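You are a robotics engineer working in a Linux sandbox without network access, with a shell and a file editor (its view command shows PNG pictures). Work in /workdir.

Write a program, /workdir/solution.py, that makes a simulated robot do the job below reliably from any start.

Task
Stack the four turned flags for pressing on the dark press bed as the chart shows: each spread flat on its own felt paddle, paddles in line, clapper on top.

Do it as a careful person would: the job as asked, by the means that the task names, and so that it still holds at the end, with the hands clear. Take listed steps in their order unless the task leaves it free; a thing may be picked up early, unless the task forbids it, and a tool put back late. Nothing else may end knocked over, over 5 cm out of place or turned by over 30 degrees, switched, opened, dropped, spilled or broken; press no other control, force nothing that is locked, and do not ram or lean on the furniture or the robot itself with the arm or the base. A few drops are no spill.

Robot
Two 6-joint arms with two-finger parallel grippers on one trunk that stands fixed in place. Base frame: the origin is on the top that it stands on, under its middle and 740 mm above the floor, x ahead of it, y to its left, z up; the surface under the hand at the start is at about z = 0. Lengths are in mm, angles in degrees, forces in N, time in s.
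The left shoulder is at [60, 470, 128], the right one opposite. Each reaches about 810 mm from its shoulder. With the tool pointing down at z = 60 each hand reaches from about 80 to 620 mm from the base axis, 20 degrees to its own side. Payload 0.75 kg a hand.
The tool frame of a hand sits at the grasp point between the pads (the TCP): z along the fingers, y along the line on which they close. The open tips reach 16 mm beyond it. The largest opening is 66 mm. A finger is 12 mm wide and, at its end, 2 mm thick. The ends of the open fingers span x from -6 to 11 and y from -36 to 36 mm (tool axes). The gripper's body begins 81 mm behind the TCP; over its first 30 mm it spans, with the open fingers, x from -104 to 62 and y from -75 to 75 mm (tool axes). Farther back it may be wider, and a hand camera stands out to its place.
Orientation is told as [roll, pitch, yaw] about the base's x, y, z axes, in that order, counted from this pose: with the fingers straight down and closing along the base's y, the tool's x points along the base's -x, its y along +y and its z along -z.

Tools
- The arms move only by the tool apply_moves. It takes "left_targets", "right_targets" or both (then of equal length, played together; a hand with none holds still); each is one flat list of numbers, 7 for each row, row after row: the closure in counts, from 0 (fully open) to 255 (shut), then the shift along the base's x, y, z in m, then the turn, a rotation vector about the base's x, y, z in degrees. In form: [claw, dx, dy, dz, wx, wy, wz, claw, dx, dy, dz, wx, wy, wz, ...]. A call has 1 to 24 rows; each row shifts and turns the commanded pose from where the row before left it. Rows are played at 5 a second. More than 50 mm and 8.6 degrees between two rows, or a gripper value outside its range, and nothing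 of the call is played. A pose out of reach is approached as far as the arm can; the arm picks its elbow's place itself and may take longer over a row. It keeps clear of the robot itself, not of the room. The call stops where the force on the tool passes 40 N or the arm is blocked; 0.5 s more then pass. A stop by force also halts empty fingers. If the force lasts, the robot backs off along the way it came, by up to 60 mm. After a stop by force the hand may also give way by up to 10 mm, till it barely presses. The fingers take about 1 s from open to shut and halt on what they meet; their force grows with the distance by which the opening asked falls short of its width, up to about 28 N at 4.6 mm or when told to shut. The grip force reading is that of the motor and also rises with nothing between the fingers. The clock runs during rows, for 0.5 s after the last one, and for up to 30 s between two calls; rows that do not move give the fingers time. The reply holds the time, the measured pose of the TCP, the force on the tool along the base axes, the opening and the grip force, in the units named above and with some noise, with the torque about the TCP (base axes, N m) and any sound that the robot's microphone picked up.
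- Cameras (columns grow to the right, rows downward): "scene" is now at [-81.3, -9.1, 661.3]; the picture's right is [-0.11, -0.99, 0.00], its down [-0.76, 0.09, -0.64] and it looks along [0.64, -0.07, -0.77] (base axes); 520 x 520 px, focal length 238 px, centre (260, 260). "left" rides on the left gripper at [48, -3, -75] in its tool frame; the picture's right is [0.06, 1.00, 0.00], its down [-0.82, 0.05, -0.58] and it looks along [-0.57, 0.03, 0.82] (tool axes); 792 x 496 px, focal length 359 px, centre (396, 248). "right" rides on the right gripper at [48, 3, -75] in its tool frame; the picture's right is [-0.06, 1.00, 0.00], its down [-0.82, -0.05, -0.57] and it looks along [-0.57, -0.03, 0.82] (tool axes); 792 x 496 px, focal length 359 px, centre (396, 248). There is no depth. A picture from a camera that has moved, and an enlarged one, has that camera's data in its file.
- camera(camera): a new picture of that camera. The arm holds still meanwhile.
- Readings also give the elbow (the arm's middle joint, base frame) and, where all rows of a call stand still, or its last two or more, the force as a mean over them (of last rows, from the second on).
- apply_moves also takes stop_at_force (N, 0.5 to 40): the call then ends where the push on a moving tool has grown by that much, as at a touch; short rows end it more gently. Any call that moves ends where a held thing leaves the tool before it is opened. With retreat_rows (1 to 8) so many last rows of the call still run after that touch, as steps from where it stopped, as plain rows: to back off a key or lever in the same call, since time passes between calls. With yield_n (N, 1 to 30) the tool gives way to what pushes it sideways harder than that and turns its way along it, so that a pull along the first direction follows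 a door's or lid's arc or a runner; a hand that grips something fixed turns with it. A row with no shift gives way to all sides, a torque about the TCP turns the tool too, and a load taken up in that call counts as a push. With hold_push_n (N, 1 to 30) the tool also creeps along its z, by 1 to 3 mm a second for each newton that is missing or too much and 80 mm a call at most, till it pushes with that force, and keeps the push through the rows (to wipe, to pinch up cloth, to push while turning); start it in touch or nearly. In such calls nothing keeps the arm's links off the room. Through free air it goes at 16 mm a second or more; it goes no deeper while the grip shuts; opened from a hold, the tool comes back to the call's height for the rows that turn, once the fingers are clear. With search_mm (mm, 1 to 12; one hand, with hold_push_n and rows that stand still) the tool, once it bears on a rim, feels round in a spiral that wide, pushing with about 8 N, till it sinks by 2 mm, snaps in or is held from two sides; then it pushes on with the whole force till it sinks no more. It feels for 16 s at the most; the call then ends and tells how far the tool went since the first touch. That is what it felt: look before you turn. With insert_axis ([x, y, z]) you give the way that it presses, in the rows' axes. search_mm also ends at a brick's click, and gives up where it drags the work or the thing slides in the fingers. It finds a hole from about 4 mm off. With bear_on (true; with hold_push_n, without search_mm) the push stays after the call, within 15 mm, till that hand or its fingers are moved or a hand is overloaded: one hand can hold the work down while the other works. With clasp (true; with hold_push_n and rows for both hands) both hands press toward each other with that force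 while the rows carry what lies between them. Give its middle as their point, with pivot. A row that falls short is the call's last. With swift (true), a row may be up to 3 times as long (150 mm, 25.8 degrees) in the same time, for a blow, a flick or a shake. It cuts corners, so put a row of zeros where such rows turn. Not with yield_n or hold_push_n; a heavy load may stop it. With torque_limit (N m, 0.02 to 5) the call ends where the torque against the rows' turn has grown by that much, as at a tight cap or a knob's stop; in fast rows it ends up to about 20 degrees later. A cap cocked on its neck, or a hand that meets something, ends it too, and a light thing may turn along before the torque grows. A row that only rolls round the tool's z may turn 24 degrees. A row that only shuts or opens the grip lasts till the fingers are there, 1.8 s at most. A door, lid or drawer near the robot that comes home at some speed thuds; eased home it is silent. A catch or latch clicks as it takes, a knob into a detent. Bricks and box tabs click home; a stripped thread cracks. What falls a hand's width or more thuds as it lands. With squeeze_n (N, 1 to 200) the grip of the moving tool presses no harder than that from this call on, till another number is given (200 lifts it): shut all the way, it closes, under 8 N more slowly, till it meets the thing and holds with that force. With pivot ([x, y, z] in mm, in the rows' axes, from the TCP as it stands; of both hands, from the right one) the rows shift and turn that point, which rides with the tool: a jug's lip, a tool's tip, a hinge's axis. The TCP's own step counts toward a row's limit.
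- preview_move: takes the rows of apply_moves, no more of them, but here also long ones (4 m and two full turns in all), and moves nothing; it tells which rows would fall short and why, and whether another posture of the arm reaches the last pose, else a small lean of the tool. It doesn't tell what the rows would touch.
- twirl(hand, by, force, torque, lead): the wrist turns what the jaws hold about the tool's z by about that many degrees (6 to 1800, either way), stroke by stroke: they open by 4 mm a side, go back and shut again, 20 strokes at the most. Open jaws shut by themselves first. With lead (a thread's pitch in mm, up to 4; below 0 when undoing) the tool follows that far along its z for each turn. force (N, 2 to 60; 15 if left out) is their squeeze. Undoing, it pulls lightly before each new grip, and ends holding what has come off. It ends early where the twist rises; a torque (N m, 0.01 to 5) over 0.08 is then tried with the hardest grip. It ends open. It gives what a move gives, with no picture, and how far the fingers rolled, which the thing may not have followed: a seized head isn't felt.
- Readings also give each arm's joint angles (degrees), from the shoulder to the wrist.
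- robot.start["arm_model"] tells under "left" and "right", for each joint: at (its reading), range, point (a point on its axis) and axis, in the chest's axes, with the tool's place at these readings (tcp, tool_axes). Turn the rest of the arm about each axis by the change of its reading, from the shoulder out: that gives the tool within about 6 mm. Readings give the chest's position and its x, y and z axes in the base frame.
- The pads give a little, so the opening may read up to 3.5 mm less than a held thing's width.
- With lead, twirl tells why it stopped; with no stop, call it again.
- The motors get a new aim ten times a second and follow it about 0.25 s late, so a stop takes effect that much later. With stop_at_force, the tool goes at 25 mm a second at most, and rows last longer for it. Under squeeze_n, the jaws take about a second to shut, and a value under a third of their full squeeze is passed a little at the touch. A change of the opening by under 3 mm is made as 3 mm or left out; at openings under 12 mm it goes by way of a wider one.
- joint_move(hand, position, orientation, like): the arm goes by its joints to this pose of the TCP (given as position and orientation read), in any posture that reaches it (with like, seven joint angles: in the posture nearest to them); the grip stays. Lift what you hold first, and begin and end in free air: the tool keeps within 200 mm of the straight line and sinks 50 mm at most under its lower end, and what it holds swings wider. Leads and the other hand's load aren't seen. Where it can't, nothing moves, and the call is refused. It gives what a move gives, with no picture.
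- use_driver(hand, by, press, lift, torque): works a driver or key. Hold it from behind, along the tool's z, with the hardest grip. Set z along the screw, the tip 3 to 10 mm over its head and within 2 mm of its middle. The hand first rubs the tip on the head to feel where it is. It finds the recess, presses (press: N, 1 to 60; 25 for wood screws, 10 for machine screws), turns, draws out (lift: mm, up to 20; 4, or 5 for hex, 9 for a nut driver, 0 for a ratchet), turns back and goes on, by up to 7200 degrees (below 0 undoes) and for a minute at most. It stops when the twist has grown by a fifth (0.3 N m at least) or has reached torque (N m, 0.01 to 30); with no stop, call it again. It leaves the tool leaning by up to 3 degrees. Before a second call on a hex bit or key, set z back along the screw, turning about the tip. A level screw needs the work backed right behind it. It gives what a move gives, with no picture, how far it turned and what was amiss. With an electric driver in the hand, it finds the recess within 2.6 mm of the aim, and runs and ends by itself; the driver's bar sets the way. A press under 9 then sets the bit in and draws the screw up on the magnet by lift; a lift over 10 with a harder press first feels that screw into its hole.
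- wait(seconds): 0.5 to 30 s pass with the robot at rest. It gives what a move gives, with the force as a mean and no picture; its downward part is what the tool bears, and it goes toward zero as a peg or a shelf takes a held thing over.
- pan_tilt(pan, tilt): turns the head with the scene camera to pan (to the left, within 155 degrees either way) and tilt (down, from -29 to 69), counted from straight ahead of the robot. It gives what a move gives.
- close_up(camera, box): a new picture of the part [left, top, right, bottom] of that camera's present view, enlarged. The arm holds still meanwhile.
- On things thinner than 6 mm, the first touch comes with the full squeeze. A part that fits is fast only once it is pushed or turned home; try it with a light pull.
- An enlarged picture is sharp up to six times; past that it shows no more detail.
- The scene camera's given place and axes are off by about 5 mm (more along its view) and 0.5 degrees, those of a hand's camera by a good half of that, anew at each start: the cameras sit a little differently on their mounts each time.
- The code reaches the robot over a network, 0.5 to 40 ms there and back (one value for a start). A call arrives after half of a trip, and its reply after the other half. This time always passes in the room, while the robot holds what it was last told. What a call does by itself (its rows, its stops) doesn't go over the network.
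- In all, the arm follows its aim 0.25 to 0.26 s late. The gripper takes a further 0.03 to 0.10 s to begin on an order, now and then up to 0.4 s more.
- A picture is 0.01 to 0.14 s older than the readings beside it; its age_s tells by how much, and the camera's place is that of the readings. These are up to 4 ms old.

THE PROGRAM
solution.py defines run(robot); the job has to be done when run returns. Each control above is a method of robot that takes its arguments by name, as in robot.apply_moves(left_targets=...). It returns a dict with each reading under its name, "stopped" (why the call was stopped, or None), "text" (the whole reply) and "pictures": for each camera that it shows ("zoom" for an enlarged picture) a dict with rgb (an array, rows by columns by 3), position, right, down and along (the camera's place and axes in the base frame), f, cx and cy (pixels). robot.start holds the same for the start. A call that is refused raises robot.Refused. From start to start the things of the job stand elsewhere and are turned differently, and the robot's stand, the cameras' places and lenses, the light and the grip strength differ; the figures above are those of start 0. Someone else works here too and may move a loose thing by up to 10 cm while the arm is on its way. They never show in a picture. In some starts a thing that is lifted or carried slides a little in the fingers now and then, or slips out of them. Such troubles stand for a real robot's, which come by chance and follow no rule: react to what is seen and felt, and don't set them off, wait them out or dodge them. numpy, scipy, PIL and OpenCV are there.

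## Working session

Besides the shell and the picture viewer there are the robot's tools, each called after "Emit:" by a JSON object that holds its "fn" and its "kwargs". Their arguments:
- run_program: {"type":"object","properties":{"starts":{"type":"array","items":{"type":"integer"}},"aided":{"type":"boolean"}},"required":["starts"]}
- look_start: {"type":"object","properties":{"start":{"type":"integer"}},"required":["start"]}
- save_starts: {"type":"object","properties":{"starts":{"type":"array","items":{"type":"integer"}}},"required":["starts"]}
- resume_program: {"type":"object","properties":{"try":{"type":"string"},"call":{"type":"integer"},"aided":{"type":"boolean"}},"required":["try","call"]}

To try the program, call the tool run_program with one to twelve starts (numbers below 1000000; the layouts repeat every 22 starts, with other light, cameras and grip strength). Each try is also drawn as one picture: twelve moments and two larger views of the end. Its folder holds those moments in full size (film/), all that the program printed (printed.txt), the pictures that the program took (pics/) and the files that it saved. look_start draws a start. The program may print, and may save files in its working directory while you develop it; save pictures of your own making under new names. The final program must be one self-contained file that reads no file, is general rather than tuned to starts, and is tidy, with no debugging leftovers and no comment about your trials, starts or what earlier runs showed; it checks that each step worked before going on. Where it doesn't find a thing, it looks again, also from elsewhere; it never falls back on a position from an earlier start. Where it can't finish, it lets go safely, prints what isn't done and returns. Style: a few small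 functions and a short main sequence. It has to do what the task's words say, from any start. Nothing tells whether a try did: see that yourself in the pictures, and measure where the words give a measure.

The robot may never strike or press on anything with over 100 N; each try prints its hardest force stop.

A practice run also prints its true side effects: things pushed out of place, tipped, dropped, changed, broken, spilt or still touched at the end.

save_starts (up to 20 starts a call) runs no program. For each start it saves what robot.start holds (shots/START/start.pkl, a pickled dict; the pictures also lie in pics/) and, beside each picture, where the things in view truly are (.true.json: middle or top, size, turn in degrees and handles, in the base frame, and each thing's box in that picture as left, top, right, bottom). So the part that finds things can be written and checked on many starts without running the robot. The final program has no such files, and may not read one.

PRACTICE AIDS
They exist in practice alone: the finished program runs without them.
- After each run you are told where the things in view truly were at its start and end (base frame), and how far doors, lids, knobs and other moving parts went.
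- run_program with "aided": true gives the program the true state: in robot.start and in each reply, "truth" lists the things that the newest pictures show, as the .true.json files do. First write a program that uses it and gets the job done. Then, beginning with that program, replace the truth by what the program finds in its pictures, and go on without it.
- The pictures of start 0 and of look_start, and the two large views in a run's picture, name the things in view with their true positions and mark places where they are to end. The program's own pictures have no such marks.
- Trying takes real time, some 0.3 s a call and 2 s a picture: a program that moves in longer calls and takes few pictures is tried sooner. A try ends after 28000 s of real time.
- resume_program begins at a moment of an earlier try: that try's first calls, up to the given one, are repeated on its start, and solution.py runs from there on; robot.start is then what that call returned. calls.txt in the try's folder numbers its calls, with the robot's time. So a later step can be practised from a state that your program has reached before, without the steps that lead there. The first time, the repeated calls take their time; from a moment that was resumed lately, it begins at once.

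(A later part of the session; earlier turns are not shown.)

```bash
cd /workdir; cat src/a_geometry.py src/b_vision.py
```

```text
"""Stack four flags for pressing as the chart shows: paddle, flag, ..., clapper.

Lengths are in mm and angles in degrees. A pose is a 4 x 4 matrix in the base frame.
A hand's pose has z pointing back along the fingers and y along their closing line.
"""
from itertools import product

import cv2
import numpy as np
from numpy.linalg import inv, norm
from scipy.linalg import block_diag

CHART_ORDER = ("deer", "holly", "star", "forest")


class Trouble(Exception):
    """A step did not work out; look again before going on."""


# ---------------------------------------------------------------- geometry

def rotation(vector):
    return cv2.Rodrigues(np.radians(np.asarray(vector, float)))[0]


def frame(position, axes):
    result = np.eye(4)
    result[:3, :3], result[:3, 3] = axes, position
    return result


def pose(x=0, y=0, z=0, yaw=0, pitch=0, roll=0):
    return frame((x, y, z), rotation((0, 0, yaw)) @ rotation((0, pitch, 0)) @ rotation((roll, 0, 0)))


def nudged(start, twist):
    """The pose shifted by twist[:3] and turned about its own origin by twist[3:]."""
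    return frame(start[:3, 3] + twist[:3], rotation(twist[3:]) @ start[:3, :3])


def between(start, end):
    """The twist that takes one pose to another."""
    turn = cv2.Rodrigues(end[:3, :3] @ start[:3, :3].T)[0].ravel()
    return np.r_[end[:3, 3] - start[:3, 3], np.degrees(turn)]


def spread(*twist):
    """The doubt (a covariance) about a pose that may be wrong by about this twist."""
    return np.diag(np.square(twist))


def apply(transform, points):
    return np.asarray(points) @ transform[:3, :3].T + transform[:3, 3]


def raised(start, by):
    return pose(z=by) @ start


def heading(of):
    return np.degrees(np.arctan2(of[1, 0], of[0, 0]))


def tilt(of):
    return np.degrees(np.arccos(min(of[2, 2], 1)))


def wrapped(angle, period=360):
    return (angle + period / 2) % period - period / 2


# ---------------------------------------------------------------- the things

# Colours as (log red/blue, log red/green, log brightness), counted from the table top's.
COLOUR_GAIN = np.array([1.0, 1.5, 0.45])
COLOURS = {name: COLOUR_GAIN * value for name, value in dict(
    table=(0, 0, 0), board=(-0.6, -0.26, -0.04), bed=(0.04, 0.12, -0.4), wood=(0, 0, 0.15),
    felt=(-0.42, -0.15, -0.25), clapper=(0.23, 0.12, -0.3), deer=(-0.07, -0.07, -0.47),
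    holly=(0.75, 1, -0.84), star=(-0.27, -0.11, 0.23), forest=(-0.25, -0.19, -0.85)).items()}
FLAG_CORNERS = np.array([[33.3, -38, 0], [33.3, 38, 0], [-66.7, 0, 0]])


class Shape:
    """Outline and bulk of one kind of thing, in a frame at the middle of its underside.

    edges: (start, end, height seen from outside, from inside, colour inside, outside or None)
    boxes: (least x, greatest x, half width, height, colour on top)
    """

    def __init__(self, edges, boxes, yaws):
        self.edges, self.boxes, self.yaws = edges, boxes, yaws
        self.lines = []
        for start, end, *_ in edges:
            along = np.subtract(end, start)
            points = np.linspace(start, end, int(norm(along) / 4) + 1)
            self.lines.append((np.c_[points, np.zeros(len(points))],
                               np.array([along[1], -along[0], 0]) / norm(along)))
        self.rim = np.vstack([points for points, _ in self.lines])


def sides(back, front, half, trim, which, *looks):
    """Edges of a rectangle, short of its corners: front, left, back, right."""
    ends = {"f": ((front, trim - half), (front, half - trim)), "l": ((front - trim, half), (back + trim, half)),
            "b": ((back, half - trim), (back, trim - half)), "r": ((back + trim, -half), (front - trim, -half))}
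    return [(*ends[side], *looks) for side in which]


def flag_shape(colour):
    corners = FLAG_CORNERS[:, :2]
    return Shape([(0.95 * a + 0.05 * b, 0.05 * a + 0.95 * b, 1, 1, colour, None)
                  for a, b in zip(corners, np.roll(corners, -1, 0))], [], range(0, 360, 5))


SHAPES = {
    "board": Shape(sides(-160, 160, 380, 5, "flbr", 12, 12, "board", None),
                   [(-160, 160, 380, 12, "board")], range(-12, 13)),
    "bed": Shape(sides(-93.5, 93.5, 93.5, 8, "flbr", 3.5, 22.5, "bed", None),
                 [(-95, 95, 95, 24, "bed")], range(-45, 45, 3)),
    "paddle": Shape(sides(-66, 66, 42.2, 5, "lr", 13, 10.7, "felt", "wood")
                    + sides(-66, 66, 42.2, 5, "fb", 10.7, 9, "felt", "wood")
                    + sides(-67.5, 67.5, 49.7, 8, "lr", 0.5, 13, "wood", None)
                    + sides(-103.5, -67.5, 15, 5, "lbr", 0, 10, "wood", None),
                    [(-67.5, 67.5, 50, 13, "felt"), (-103.5, -67.5, 15, 10, "wood")], range(0, 360, 5)),
    "clapper": Shape(sides(-51, 51, 46, 8, "flbr", 2, 27, "clapper", None),
                     [(-52, 52, 47, 30, "clapper"), (-42, 42, 13, 56, "clapper")], range(0, 180, 5)),
    **{name: flag_shape(name) for name in CHART_ORDER}}

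KNOWN = spread(1.5, 1.5, 0.5, 0.3, 0.3, 0.8)
FLAT = spread(5, 5, 0.5, 0.3, 0.3, 4)
FREE = spread(5, 5, 3, 4, 4, 4)
STEADY = spread(*[0.1] * 6)


class Thing:
    def __init__(self, kind, where):
        self.kind, self.shape, self.pose = kind, SHAPES[kind], where
        self.matched = self.shown = 0

    @property
    def place(self):
        return self.pose[:3, 3]

    @property
    def rim(self):
        return apply(self.pose, self.shape.rim)

    @property
    def confirmed(self):
        """Whether the last picture showed its outline where it was expected."""
        return self.matched >= max(10, 0.55 * self.shown)

    def distance(self, points):
        """How far outside its footprint the points lie, for each of its boxes."""
        x, y, _ = np.moveaxis(apply(inv(self.pose), points), -1, 0)
        return [np.maximum(np.maximum(back - x, x - front), abs(y) - half)
                for back, front, half, *_ in self.shape.boxes]

    def hides(self, eye, points):
        eye, points = apply(inv(self.pose), eye), apply(inv(self.pose), points)
        hidden, ray = np.zeros(points.shape[:-1], bool), points - eye + 1e-6
        short = 1 - 6 / norm(ray, axis=-1)
        for back, front, half, height, _ in self.shape.boxes:
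            one = (np.array([back - 1, -half - 1, 1]) - eye) / ray
            other = (np.array([front + 1, half + 1, height]) - eye) / ray
            hidden |= np.minimum(one, other).max(-1) < np.minimum(np.maximum(one, other).min(-1), short)
        return hidden


def ground(things, points, below=np.inf, margin=0):
    """Height and colour of the top surface at the points, of things that stand below a height."""
    height = np.zeros(np.shape(points)[:-1])
    colour = np.zeros(np.shape(points))
    for thing in things:
        if thing.place[2] < below:
            for box, distance in zip(thing.shape.boxes, thing.distance(points)):
                over = (distance < margin) & (thing.place[2] + box[3] > height)
                height = np.where(over, thing.place[2] + box[3], height)
                colour = np.where(over[..., None], COLOURS[box[4]], colour)
    return height, colour


# ---------------------------------------------------------------- pictures

class View:
    """A picture, taken by a camera that is mounted on some carrier."""

    def __init__(self, picture, carrier, mount):
        self.carrier, self.mount = carrier, mount
        self.focus, self.centre = picture["f"], np.array([picture["cx"], picture["cy"]]) - 0.5
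        logs = np.log(cv2.GaussianBlur(picture["rgb"].astype(np.float32), (0, 0), 1) + 12)
        red, green, blue = np.moveaxis(logs, -1, 0)
        self.colours = (np.dstack([red - blue, red - green, logs.mean(2)]) * COLOUR_GAIN).astype(np.float32)
        self.clear = np.pad(np.ones(np.subtract(red.shape, 6), np.float32), 3)

    @property
    def camera(self):
        return self.carrier @ self.mount

    @property
    def eye(self):
        return self.camera[:3, 3]

    def project(self, points):
        local = apply(inv(self.camera), points)
        return self.centre + self.focus * local[..., :2] / np.maximum(local[..., 2:], 1)

    def mask(self, points):
        outline = cv2.convexHull(self.project(points).astype(np.int32))
        cv2.fillConvexPoly(self.clear, outline, 0)
        cv2.polylines(self.clear, [outline], True, 0, 6)

    def shows(self, points, things):
        shown = sample(cv2.erode(self.clear, np.ones((7, 7))), self.project(points)) > 0.99
        for thing in things:
            shown &= ~thing.hides(self.eye, points)
        return shown


def camera_pose(picture):
    axes = np.c_[picture["right"], picture["down"], picture["along"]]
    left, _, right = np.linalg.svd(axes)
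    return frame(picture["position"], left @ right)


def sample(image, pixels):
    grid = np.atleast_2d(pixels[..., 0]).astype(np.float32), np.atleast_2d(pixels[..., 1]).astype(np.float32)
    return cv2.remap(image, *grid, cv2.INTER_LINEAR).reshape(pixels.shape[:-1] + image.shape[2:])


def unit(vectors):
    return vectors / (norm(vectors, axis=-1, keepdims=True) + 1e-9)


def outline(view, thing, things):
    """Points of a thing's edges that the view shows: places, outward normals, colour steps."""
    parts = []
    for (points, normal), (_, _, low, high, inside, outside) in zip(thing.shape.lines, thing.shape.edges):
        points, normal = apply(thing.pose, points), thing.pose[:3, :3] @ normal
        points = points + thing.pose[:3, 2] * (low if (view.eye - points[0]) @ normal > 0 else high)
        beyond = COLOURS[outside] if outside else ground(things, points + 2 * normal, thing.place[2] - 7)[1]
        parts.append(np.c_[points, np.broadcast_to(normal, points.shape),
                           np.broadcast_to(COLOURS[inside] - beyond, points.shape)])
    parts = np.vstack(parts)
    return parts[view.shows(parts[:, :3], [other for other in things if other is not thing])]


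def edge_offsets(view, pixels, across, steps, reach):
    """How many pixels along `across` each expected colour step is found; nan if it is not."""
    span = np.arange(-int(reach.max()) - 3, int(reach.max()) + 4)
    lines = pixels[:, None] + span[:, None] * across[:, None]
    level = np.einsum("ijk,ik->ij", sample(view.colours, lines), unit(steps))
    level[sample(view.clear, lines) < 0.99] = np.nan
    drop = (level[:, :-4] + level[:, 1:-3] - level[:, 3:-1] - level[:, 4:]) / 2
    before, peak, after, span = drop[:, :-2], drop[:, 1:-1], drop[:, 2:], span[3:-3]
    plain = 0.35 * norm(steps, axis=1, keepdims=True).clip(0.2)
    found = (peak > 0.3 * plain) & (peak >= before) & (peak > after) & (abs(span) <= reach[:, None])
    merit = np.where(found, np.minimum(peak / plain, 1 + peak / plain / 10) * (1.5 - abs(span) / reach[:, None] / 2), 0)
    best = np.arange(len(pixels)), merit.argmax(1)
    shift = 0.5 * (before - after)[best] / np.minimum((before - 2 * peak + after)[best], -1e-6)
    return np.where(found[best], span[best[1]] + shift, np.nan)


def fit(view, things, slack, camera_doubt=STEADY):
    """Fit the view's carrier and the things in `slack` to the edges in the picture.

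    Returns the carrier's correction, what doubt remains about it, and the things' fitted poses.
    """
    doubt = block_diag(camera_doubt, *slack.values())
    prior, change = inv(doubt), np.zeros(len(doubt))
    carrier, copies = view.carrier, {thing: Thing(thing.kind, thing.pose) for thing in slack}
    scene = [copies.get(thing, thing) for thing in things]
    certainty = prior
    for width in (2.5, 2, 1.3, 0.8, 0.4, 0.2, 0.1):
        outlines = [outline(view, copy, scene) for copy in copies.values()]
        owner = np.repeat(np.arange(len(outlines)), [len(part) for part in outlines])
        points, normals, steps = np.hsplit(np.vstack(outlines), 3)
        if not len(points):
            owner = close = np.zeros(0, int)
            break
        pixels = view.project(points)
        slope = np.stack([view.project(points + step) - pixels for step in np.eye(3)], -1)
        along = np.einsum("ijk,ik->ij", slope, np.cross(normals, (0, 0, 1)))
        across = unit(along[:, ::-1] * (1, -1))
        across *= np.sign(np.einsum("ijk,ik,ij->i", slope, normals, across))[:, None]
        pull = np.einsum("ij,ijk->ik", across, slope)
        rows = np.zeros((len(points), len(slack) + 1, 6))
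        middles = np.array([copy.place for copy in copies.values()])[owner]
        rows[:, 0] = -np.c_[pull, np.radians(np.cross(points - view.carrier[:3, 3], pull))]
        rows[np.arange(len(points)), owner + 1] = np.c_[pull, np.radians(np.cross(points - middles, pull))]
        rows = rows.reshape(len(points), -1)
        reach = (width * np.sqrt((rows @ doubt * rows).sum(1))).clip(3, 60)
        offsets = edge_offsets(view, pixels, across, steps, reach)
        found, offsets, step = ~np.isnan(offsets), np.nan_to_num(offsets), np.zeros(len(doubt))
        for _ in range(4):
            weights = 0.25 * found / (1 + (4 * (offsets - rows @ step) / reach) ** 2)
            certainty = rows.T * weights @ rows + prior
            step = np.linalg.solve(certainty, rows.T @ (weights * offsets) - prior @ change)
        close = found & (abs(offsets - rows @ step) < norm(pull, axis=1).clip(1.3))
        change += step
        view.carrier = nudged(carrier, change[:6])
        for (thing, copy), twist in zip(copies.items(), change[6:].reshape(-1, 6)):
            copy.pose = nudged(thing.pose, twist)
    for index, thing in enumerate(slack):
        thing.matched, thing.shown = close[owner == index].sum(), (owner == index).sum()
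    return change[:6], inv(certainty)[:6, :6], {thing: copy.pose for thing, copy in copies.items()}


def candidates(view, things, kind, height, area, count):
    """The poses in an area at which the outline of a kind of thing fits the view best."""
    shape, pitch = SHAPES[kind], 2.5
    pad = int(abs(shape.rim).max() * 1.5 / pitch)
    xs, ys = np.arange(*area[:2], pitch), np.arange(*area[2:], pitch)
    floor = np.dstack([*np.meshgrid(xs, ys, indexing="ij"), np.full((len(xs), len(ys)), height)])
    beneath, toward = ground(things, floor, height - 7)[1], (view.eye - floor).astype(np.float32)

    def slopes(level, inside, outside):
        points = floor + (0, 0, level)
        colours = cv2.GaussianBlur(sample(view.colours, view.project(points)), (0, 0), 0.9)
        step = unit(COLOURS[inside] - (COLOURS[outside] if outside else beneath))
        slope = np.array([(part * step).sum(-1) for part in np.gradient(-colours, axis=(0, 1))])
        shown = cv2.erode(view.shows(points, things).astype(np.float32), np.ones((3, 3)))
        return np.float32([*slope / np.sqrt((slope ** 2).sum(0) + 0.025 ** 2), shown])

    layers = {key: slopes(*key) for key in {(level, *edge[4:]) for edge in shape.edges for level in edge[2:4]}}
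    best, best_yaw = np.zeros((2, *floor.shape[:2]), np.float32)
    for yaw in shape.yaws:
        score, turned = np.zeros_like(best), pose(yaw=yaw)
        for (points, normal), (_, _, low, high, *colours) in zip(shape.lines, shape.edges):
            normal = np.float32(apply(turned, normal))
            x, y, shown = np.where(toward @ normal > 0, layers[low, *colours], layers[high, *colours])
            merit = np.pad(shown * ((x * normal[0] + y * normal[1]).clip(0) ** 3 - 0.3), pad)
            for i, j in np.round(apply(turned, points[::2])[:, :2] / pitch).astype(int) + pad:
                score += merit[i:i + len(xs), j:j + len(ys)]
        best_yaw[score > best] = yaw
        best = np.maximum(best, score)
    poses = []
    for _ in range(count):
        i, j = np.unravel_index(best.argmax(), best.shape)
        if best[i, j] > 2:
            poses.append(pose(xs[i], ys[j], height, best_yaw[i, j]))
        cv2.circle(best, (int(j), int(i)), 16, 0, -1)
    return poses
```

```bash
cd /workdir; cat src/c_arm.py src/d_cell.py
```

```text
# ---------------------------------------------------------------- arms

JOINTS = [0, 1, 3, 4, 5, 6]                           # the joints that move, of the seven read
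SAG = np.array([0, 1.0, 0.35, 0, 0, 0])               # how far gravity draws each past its aim
PLAY = np.array([0.12, 0.8, 0.4, 0.15, 0.18, 0.12])   # how far friction holds each back
JOINT_DOUBT = np.array([0.5, 0.6, 0.6, 2, 1.2, 3])    # how far a joint may be from its reading
DRIFT = np.array([3, 3, 2.5, 0.35, 0.35, 0.35])       # what that leaves unexplained, per 300 mm
ELBOW_ROOM = 513                                      # beyond this y an elbow is too near the side wall
WIDEST = 66
TIPS = pose(z=16)                                     # the hand, seen from between its fingertips
FINGER = np.array([*product((-6, 5), (0, 3), [-16]), *product((-21, 22), (5.5, 38), [42])])
RACK = np.array([*product((-25, 28), (7, 60), (43, 60))])
BODY = np.array([*product((-62, 20, 104), (-75, 0, 75), [81]), *product((-70, -40), (-20, 20), [60])])


def moving_parts(gap):
    """The corners of both fingers and of the racks that carry them."""
    return np.array([(part + (0, gap / 2, 0)) * (1, side, 1) for part in (FINGER, RACK) for side in (-1, 1)])


def fingertip_error(picture, mount):
    """How far from their given place the open fingertips appear to the hand's camera."""
    view, brightness = View(picture, np.eye(4), mount), cv2.GaussianBlur(picture["rgb"], (0, 0), 0.8).max(2)
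    corners, rays = np.array([[-6, -33, -16], [-6, 33, -16]]), []
    for side, (column, row) in zip((-1, 1), view.project(corners).astype(int) - (45, 35)):
        window = brightness[row:row + 95, column:column + 90]
        dark = np.uint8(window < min(0.45 * np.percentile(window, 85), 75))
        labels = cv2.connectedComponents(cv2.morphologyEx(dark, cv2.MORPH_OPEN, np.ones((2, 2))))[1]
        rows, columns = np.nonzero(labels == np.bincount(labels[labels > 0], minlength=1).argmax())
        tip = (rows + side * columns / 2).argmin()
        rays.append(mount[:3, :3] @ [*((column + columns[tip], row + rows[tip]) - view.centre) / view.focus, 1])
    depths = np.linalg.lstsq(np.c_[-rays[0], rays[1]], corners[1] - corners[0], rcond=None)[0]
    return mount[:3, 3] + depths @ rays / 2 - corners.mean(0)


class Arm:
    """One arm: its kinematics, moves that allow for friction, and its true pose as seen."""

    def __init__(self, robot, side):
        self.robot, self.side = robot, side
        model, chest = robot.start["arm_model"][side], robot.start["chest position"]
        self.home, self.limits, self.axes, self.pivots = (
            np.array(model[key], float)[JOINTS] for key in ("at", "range", "axis", "point"))
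        self.axes /= norm(self.axes, axis=1)[:, None]
        self.pivots += chest
        self.at_home = self.read_pose(robot.start)
        self.mount = inv(self.at_home) @ camera_pose(robot.start["pictures"][side])
        self.tip_errors = []
        self.load = self.origin = None         # what it holds, and where that lay
        self.grip = self.first_grip = None     # the hand's pose on the load, now and when taken
        self.opening, self.way = WIDEST, np.array([0, 1, 1, 0, 0, 0])
        self.error = np.zeros(12)    # of each joint, then of the hand as a twist
        self.doubt = self.first_doubt = spread(*JOINT_DOUBT, 5, 5, 5, 0.4, 0.4, 0.4)
        self.read(robot.start)
        self.forget_aim()

    def read_pose(self, reply):
        roll, pitch, yaw = reply[self.side + "_orientation"]
        return pose(*reply[self.side + "_position"], yaw, pitch, roll)

    def read(self, reply):
        self.joints = np.array(reply[self.side + "_joint angles"])[JOINTS]
        self.gap = reply[self.side + "_finger_gap"]
        self.refine(self.read_pose(reply))

    def refine(self, hand):
        joints = self.solve(hand, self.joints)
        if abs(joints - self.joints).max() < 2:
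            self.joints = joints

    def forward(self, joints):
        """The hand's pose at these joint angles, and its twist for one degree of each."""
        chain, axes, pivots = np.eye(4), [], []
        for axis, pivot, angle in zip(self.axes, self.pivots, joints - self.home):
            axes.append(chain[:3, :3] @ axis)
            pivots.append(apply(chain, pivot))
            turn = rotation(axis * angle)
            chain = chain @ frame(pivot - turn @ pivot, turn)
        hand = chain @ self.at_home
        return hand, np.c_[np.radians(np.cross(axes, hand[:3, 3] - pivots)), axes].T

    def elbow(self, joints):
        waist, shoulder = (rotation(axis * angle) for axis, angle in zip(self.axes, (joints - self.home)[:2]))
        return self.pivots[1] + waist @ shoulder @ (self.pivots[2] - self.pivots[1])

    def solve(self, hand, joints):
        for _ in range(15):
            now, jacobian = self.forward(joints)
            step = np.linalg.lstsq(jacobian, between(now, hand), rcond=None)[0]
            joints = joints + np.clip(step, -25, 25)
            if abs(step).max() < 0.01:
                return joints
        return np.full(6, np.nan)

    def pose_at(self, joints):
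        """Where the hand truly is at these readings, going by what its camera has seen."""
        return nudged(self.forward(joints + self.error[:6])[0], self.error[6:])

    @property
    def pose(self):
        return self.pose_at(self.joints)

    def joints_for(self, hand, margin=(1, 1, 4, 1, 1, 1)):
        """The readings at which the hand truly has this pose, or None if it is out of reach."""
        x, y, z = apply(hand, (0, 0, 200)) - self.pivots[1]
        if norm((x, y, z)) > 630:
            return None
        bearing = np.degrees(np.arctan2(y, x))
        waist, roll = self.axes[0, 2] * np.array([bearing, wrapped(bearing - heading(hand))])
        joints = self.solve(nudged(hand, -self.error[6:]), np.array([waist, 15, 80, 0, 85, roll])) - self.error[:6]
        joints[5] = wrapped(joints[5])
        inside = (joints > self.limits[:, 0] + margin) & (joints < self.limits[:, 1] - margin)
        return joints if inside.all() else None

    def view(self):
        picture = self.robot.camera(camera=self.side)["pictures"][self.side]
        self.refine(camera_pose(picture) @ inv(self.mount))
        if self.gap > WIDEST - 1 and norm(error := fingertip_error(picture, self.mount)) < 9:
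            self.tip_errors.append(error)
        view = View(picture, self.pose, pose(*-np.median(self.tip_errors or [np.zeros(3)], 0)) @ self.mount)
        for part in moving_parts(self.gap):
            view.mask(apply(self.pose, part))
        return view

    @property
    def error_effect(self):
        return np.c_[self.forward(self.joints)[1], np.eye(6)]

    @property
    def pose_doubt(self):
        return self.error_effect @ self.doubt @ self.error_effect.T

    def learn(self, correction, remaining):
        """Put a correction of the hand's pose down to errors of the joints (a Kalman step)."""
        gain = self.doubt @ self.error_effect.T @ inv(self.pose_doubt)
        self.doubt = self.doubt - gain @ (self.pose_doubt - remaining) @ gain.T
        self.error = self.error + gain @ correction

    def forget_aim(self):
        """Estimate the commanded joints anew, after the robot has changed them by itself."""
        self.aim = self.joints - SAG + PLAY * self.way

    def play(self, twists, **options):
        """Play rows of shifts and turns; a stop is trouble."""
        rows = [[round(255 * (1 - self.opening / WIDEST)), *twist[:3] / 1000, *twist[3:]] for twist in twists]
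        for first in range(0, len(rows), 24):
            targets = {self.side + "_targets": np.ravel(rows[first:first + 24]).tolist()}
            reply = self.robot.apply_moves(**targets, **options)
            self.read(reply)
            if reply["stopped"]:
                self.forget_aim()
                raise Trouble(f"the {self.side} arm was stopped: {reply['stopped']}")

    def line(self, start, hand, stride=30, pivot=(0, 0, 0)):
        """Joint angles that take a point of the hand along a straight line, gently at both ends."""
        goal = self.joints_for(hand)
        if goal is None:
            return None
        first, last = (apply(self.forward(joints)[0], pivot) for joints in (start, goal))
        change, path = goal - start, []
        count = int(max(norm(last - first) / stride, norm([change[0] - change[5], *change[3:5] / 2]) / 5.5)) + 1
        for part in (1 - np.cos(np.linspace(0, np.pi, count + 1)[1:])) / 2:
            axes = self.forward(start + part * change)[0][:3, :3]
            path.append(self.solve(frame(first + part * (last - first) - axes @ pivot, axes), start + part * change))
        if np.isnan(path).any() or max(self.elbow(one)[1] for one in path) > max(ELBOW_ROOM, self.elbow(start)[1] + 2):
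            return None
        return path

    def follow(self, hand, stride, pivot=(0, 0, 0), **options):
        """Play a line to the pose, each joint aimed past its friction; returns the joints' miss."""
        path = self.line(self.joints, hand, stride, pivot)
        if path is None:
            raise Trouble(f"the {self.side} arm can't reach {hand[:3, 3].round()}")
        twists, last = [], self.joints
        for joints in path:
            moving = abs(joints - last) > 0.12
            self.way, last = np.where(moving, np.sign(joints - last), self.way), np.where(moving, joints, last)
            aim = np.where(moving, joints - SAG + PLAY * self.way, self.aim)
            twist, self.aim = between(self.forward(self.aim)[0], self.forward(aim)[0]), aim
            parts = int(max(norm(twist[:3]) / 49, norm(twist[3:]) / 8.5)) + 1
            twists += [twist / parts] * parts
        travelled = sum(norm(twist[:3]) / 300 + norm(twist[3:]) / 90 for twist in twists)
        self.doubt = self.doubt + travelled * spread(*np.zeros(6), *DRIFT)
        self.play(twists, **options)
        return self.joints - path[-1]

    def move(self, hand, stride=30, within=12, pivot=(0, 0, 0)):
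        """Go straight to the pose, and correct what is left down to about `within` mm."""
        for _ in range(4):
            lag = self.follow(hand, stride, pivot)
            self.aim = self.aim + 0.6 * lag.clip(-1.5, 1.5)
            miss = between(self.pose, hand)
            miss = max(norm(miss[:3]), 2.5 * norm(miss[3:]))
            if miss > 20:
                self.forget_aim()
                raise Trouble(f"the {self.side} arm fell short of {hand[:3, 3].round()}")
            if miss < within:
                return

    def press(self, force, rows=1):
        """Let the fingertips sink until they bear on what is below."""
        before = self.pose
        self.play([np.zeros(6)] * rows, hold_push_n=force)
        sunk = (inv(before) @ self.pose)[2, 3]
        self.aim = self.solve(self.forward(self.aim)[0] @ pose(z=sunk), self.aim)

    def fingers(self, opening):
        if opening != self.opening:
            self.opening = opening
            self.play([np.zeros(6)])


# ---------------------------------------------------------------- knowing where things are

WORK_AREA = (90, 530, -640, 600)    # least and greatest x, least and greatest y
SCENE_DOUBT = spread(4, 4, 6, 0.5, 0.5, 0.3)
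IN_HAND = spread(2, 0.4, 0.8, 0.4, 1.5, 0.5)
HOVER = 75
OTHER_TURNS = {"paddle": (0, 180), "clapper": (0, 90)}
# A flag's print: its two hues against the table's, and the spread of its brightness.
PRINTS = dict(deer=(-0.07, -0.1, 0.4), holly=(0.75, 1.5, 0.08), star=(-0.27, -0.16, 0.04), forest=(-0.25, -0.28, 0.64))
# Hand poses from which to look for what the scene camera doesn't show.
LOOKOUTS = [("right", pose(370, -500, 130, 90)), ("right", pose(260, -500, 130, 90)), ("right", pose(200, -330, 220)),
            ("right", pose(200, -60, 220)), ("left", pose(200, 170, 220)), ("left", pose(300, 400, 220))]


def has_print(view, flag, things):
    """Whether the view shows this flag's own print inside its outline."""
    inner = apply(flag.pose, np.vstack([flag.shape.rim * part for part in (0.3, 0.5, 0.6, 0.7, 0.8, 0.85)]))
    outer = apply(flag.pose, np.vstack([points + 4 * normal for points, normal in flag.shape.lines]))
    inner, outer = (points[view.shows(points + (0, 0, 1), things)] for points in (inner, outer))
    if min(len(inner), len(outer)) < 6:
        return False
    table = np.median(sample(view.colours, view.project(outer)) - ground(things, outer, flag.place[2] - 7)[1], 0)
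    colours = sample(view.colours, view.project(inner)) - table
    seen = (*np.median(colours, 0)[:2], np.ptp(np.percentile(colours[:, 2], (20, 90))))
    unlike = {name: norm(np.subtract(expected, seen)) for name, expected in PRINTS.items()}
    return min(unlike, key=unlike.get) == flag.kind and unlike[flag.kind] < (0.8 if flag.kind == "holly" else 0.25)


def levelled(thing, things, eye, limit):
    """The thing's pose, laid flat on what is below it if it is well supported and tilts less than the limit."""
    heights = ground(things, apply(thing.pose, [*product((-8, 8), (-8, 8), [0])]), thing.place[2] - 3)[0]
    if not thing.shape.boxes or np.ptp(heights) > 1 or tilt(thing.pose) > limit or abs(thing.place[2] - heights[0]) > 8:
        return thing.pose
    ray = thing.place - eye
    return pose(*thing.place + ray * (heights[0] - thing.place[2]) / ray[2], heading(thing.pose))


def find(view, things, kind, height, area=WORK_AREA, count=1, camera_doubt=STEADY):
    """Up to `count` things of a kind that the view shows in the area, at about this height."""
    found, carrier = [], view.carrier
    for start in candidates(view, things, kind, height, area, count + 2):
        tries = [Thing(kind, start @ pose(yaw=turn)) for turn in OTHER_TURNS.get(kind, [0])]
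        for thing in tries:
            slack = FLAT if kind in (*CHART_ORDER, "board") else FREE
            thing.pose = fit(view, things + found + [thing], {thing: slack}, camera_doubt)[2][thing]
            view.carrier = carrier
        thing = max(tries, key=lambda one: 3 * one.matched - one.shown)
        taken = any(norm(other.place - thing.place) < 45 for other in things + found if other.kind == kind)
        real = has_print(view, thing, things) if kind in PRINTS else ground(things, thing.place)[0] < height + 8
        if thing.matched >= max(20, 0.65 * thing.shown) and real and not taken:
            thing.pose = levelled(thing, things, view.eye, 4)
            found.append(thing)
    return sorted(found, key=lambda one: one.shown - 2 * one.matched)[:count]


def around(place, radius):
    return place[0] - radius, place[0] + radius, place[1] - radius, place[1] + radius


def usual_slack(thing):
    return KNOWN if tilt(thing.pose) < 0.8 else FREE / 4


class Cell:
    """The robot, and what it knows of the things in front of it."""

    def __init__(self, robot):
        self.robot, self.right, self.left = robot, Arm(robot, "right"), Arm(robot, "left")
        self.board = self.bed = self.scene_camera = self.tiles = None
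        self.stack = []    # what has been put on the bed for good, lowest first
        self.loose = []
        self.bed_pushed = 0

    @property
    def things(self):
        return [thing for thing in (self.board, self.bed) if thing] + self.stack + self.loose

    def besides(self, thing):
        return [other for other in self.things if other is not thing]

    @property
    def top(self):
        """The uppermost rigid part of the stack."""
        return [thing for thing in (self.bed, *self.stack) if thing.shape.boxes][-1]

    def overview(self):
        """The work area as the scene camera sees it, joined from three enlarged pictures."""
        if self.tiles is None:
            self.robot.pan_tilt(pan=0, tilt=58)
            picture = self.robot.camera(camera="scene")["pictures"]["scene"]
            self.scene_camera = camera_pose(picture)
            pixels = View(picture, self.scene_camera, np.eye(4)).project([*product((140, 530), (-610, 590), [0])])
            size = int(max(np.ptp(pixels, axis=0) / (3, 1))) + 1
            left, top = ((pixels.min(0) + pixels.max(0)) / 2 - (1.5 * size, size / 2)).astype(int).tolist()
            self.tiles = [[left + k * size, top, left + (k + 1) * size, top + size] for k in range(3)]
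        tiles = [self.robot.close_up(camera="scene", box=box)["pictures"]["zoom"] for box in self.tiles]
        rgb = tiles[0]["rgb"] * 1.0
        for tile in tiles[1:]:
            rgb = np.hstack([rgb, tile["rgb"] * np.median((rgb[:, -1] + 1) / (tile["rgb"][:, 0] + 1.0), 0)])
        return View({**tiles[0], "rgb": rgb}, self.scene_camera, np.eye(4))

    def survey(self):
        """Find everything anew with the scene camera."""
        self.park(self.left)
        self.park(self.right)
        view, first, self.loose = self.overview(), self.board is None, []
        if first:
            self.find_board(view)
        self.find_stack(view)
        for kind in ("paddle", "clapper", *CHART_ORDER):
            self.find_loose(view, kind)
        if first:
            slacks = {thing: usual_slack(thing) / 4 + spread(7, 7, 0, 0, 0, 1) for thing in self.things}
            self.adopt(fit(view, self.things, slacks, SCENE_DOUBT)[2])
            self.scene_camera = view.carrier

    def find_board(self, view):
        """Find the board, and by its known size correct the scene camera's given pose."""
        for board in find(view, [], "board", 0, camera_doubt=SCENE_DOUBT):
            board.pose = fit(view, [board], {board: spread(15, 15, 0.1, 0.03, 0.03, 4)}, SCENE_DOUBT)[2][board]
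            self.board = board
        if self.board is None:
            raise Trouble("the board is not to be seen")

    def find_stack(self, view):
        """Find the bed, carry the stack along if the bed has moved, and strike off what is not on it."""
        beds = find(view, [self.board], "bed", 12)
        if not beds:
            raise Trouble("the press bed is not to be seen")
        now, self.bed = beds[0].pose, self.bed or beds[0]
        now = now @ pose(yaw=90 * round(wrapped(heading(self.bed.pose) - heading(now)) / 90))
        for thing in self.stack:
            thing.pose = now @ inv(self.bed.pose) @ thing.pose
        self.bed.pose = now
        while self.stack:
            last = self.stack[-1]
            seen = fit(view, self.things, {last: FLAT})[2][last]
            if last.confirmed and norm(between(last.pose, seen)) < 6:
                break
            self.stack.pop()

    def find_loose(self, view, kind, area=WORK_AREA):
        """Find what is missing of a kind: on the table, on the board, or on the stack."""
        on_top = self.top.place[2] + self.top.shape.boxes[0][3] - 2 * (kind in PRINTS)
        for height, where in ((0, area),) * (kind in PRINTS) + ((12, area), (on_top, around(self.bed.place, 130))):
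            missing = (4 if kind == "paddle" else 1) - sum(thing.kind == kind for thing in self.things)
            self.loose += find(view, self.things, kind, height, where, missing) if missing else []

    def nearest(self, kind, place):
        """The loose thing of a kind that is nearest to a place; the hands look for it if none is known."""
        for side, lookout in (*LOOKOUTS, (None, None)):
            if known := [thing for thing in self.loose if thing.kind == kind]:
                return min(known, key=lambda thing: norm(thing.place - place))
            if side:
                self.travel(arm := getattr(self, side), lookout)
                self.find_loose(self.look(arm), kind, around(apply(lookout, (100, 0, 0)), 220))
        raise Trouble(f"no {kind} is to be seen")

    def adopt(self, poses):
        """Take over fitted poses; what lay flat keeps its height."""
        for thing, seen in poses.items():
            if thing.confirmed:
                thing.pose = seen if tilt(thing.pose) > 0.8 else pose(*seen[:2, 3], thing.place[2], heading(seen))

    def look(self, arm, target=None):
        """Take a picture with the hand; correct by it the poses of the arm and of the things near it."""
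        view = arm.view()
        if arm.load:
            self.see_load(arm, view)
        slacks = {thing: usual_slack(thing) for thing in self.besides(arm.load)}
        others = [thing for thing in slacks if thing is not target]
        if target:
            slacks[target] = FREE if target.shape.boxes else FLAT
        for doubt in (arm.doubt, arm.doubt + arm.first_doubt / 4, arm.doubt + arm.first_doubt):
            arm.doubt, view.carrier = doubt, arm.pose
            correction, remaining, poses = fit(view, self.things, slacks, arm.pose_doubt)
            if sum(thing.matched for thing in others) >= 0.45 * sum(thing.shown for thing in others) - 10:
                break
        else:
            raise Trouble(f"the {arm.side} hand's picture doesn't show things where they were")
        arm.learn(correction, remaining)
        self.adopt({thing: poses[thing] for thing in others[1:] if norm(thing.place - arm.pose[:3, 3]) < 220})
        if target and target.confirmed and target.shape.boxes:
            target.pose = poses[target]
        elif target:
            self.adopt({target: poses[target]})
        return view

    def see_load(self, arm, view):
        """Measure how a rigid load sits between the pads, which let it slide and swing but not twist."""
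        load, axes = arm.load, arm.pose[:3, :3]
        load.pose = arm.pose @ inv(arm.first_grip)
        lever = load.place - apply(arm.pose, (0, 0, -16))
        effect = np.block([[axes, np.radians(np.cross(axes.T, lever)).T], [0 * axes, axes]])
        for scale in (1, 12) if load.shape.boxes else ():
            seen = fit(view, self.things, {load: scale * effect @ IN_HAND @ effect.T})[2][load]
            if load.matched > 0.45 * load.shown:
                load.pose, arm.grip = seen, inv(seen) @ arm.pose
                return
        if load.shape.boxes:
            raise Trouble(f"the {load.kind} has slipped in the fingers")

    def locate(self, arm, thing):
        """Bring a thing's pose up to date with the hand's camera; returns how far it changed."""
        before, others = thing.pose, self.besides(thing)
        view = self.look(arm, thing)
        if not thing.confirmed:
            found = find(view, others, thing.kind, thing.place[2], around(thing.place, 125))
            if not found:
                raise Trouble(f"the {thing.kind} is not where it was")
            thing.pose = found[0].pose
        thing.pose = levelled(thing, others, view.eye, 2.5)
        return norm(between(before, thing.pose))

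    def height_along(self, start, end, width, but=None):
        """The highest thing within some width of a straight way."""
        return ground(self.besides(but), np.linspace(start[:3, 3], end[:3, 3], 30), margin=width)[0].max()

    def travel(self, arm, hand):
        """Take the empty hand to a pose, over whatever stands on the way and with the other arm clear."""
        if hand[1, 3] * arm.pivots[1, 1] < 400 * 470:
            self.park(self.left if arm is self.right else self.right)
        here = arm.pose
        if norm(between(here, hand)[[0, 1, 5]]) > 20:
            safe = self.height_along(here, hand, 70) + 45
            for end in (here, hand):
                if end[2, 3] < safe - 5:
                    arm.move(raised(end, safe - end[2, 3]))
        if arm.line(arm.joints, hand) is None:
            arm.move(pose(360, (here[1, 3] + hand[1, 3]) / 2, 200))
        arm.move(hand)

    def park(self, arm):
        rest = pose(340, np.sign(arm.pivots[1, 1]) * 450, 290)
        if norm(between(arm.pose, rest)) > 40:
            self.travel(arm, rest)

    def approach(self, arm, thing, grip):
        """Bring the open hand close over a grip on the thing; False if the thing turns out to have moved."""
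        for height, allowed in ((HOVER, 20), (25, 8)):
            self.travel(arm, raised(thing.pose @ grip, height))
            arm.fingers(WIDEST)
            if self.locate(arm, thing) > allowed:
                return False
        return True
```

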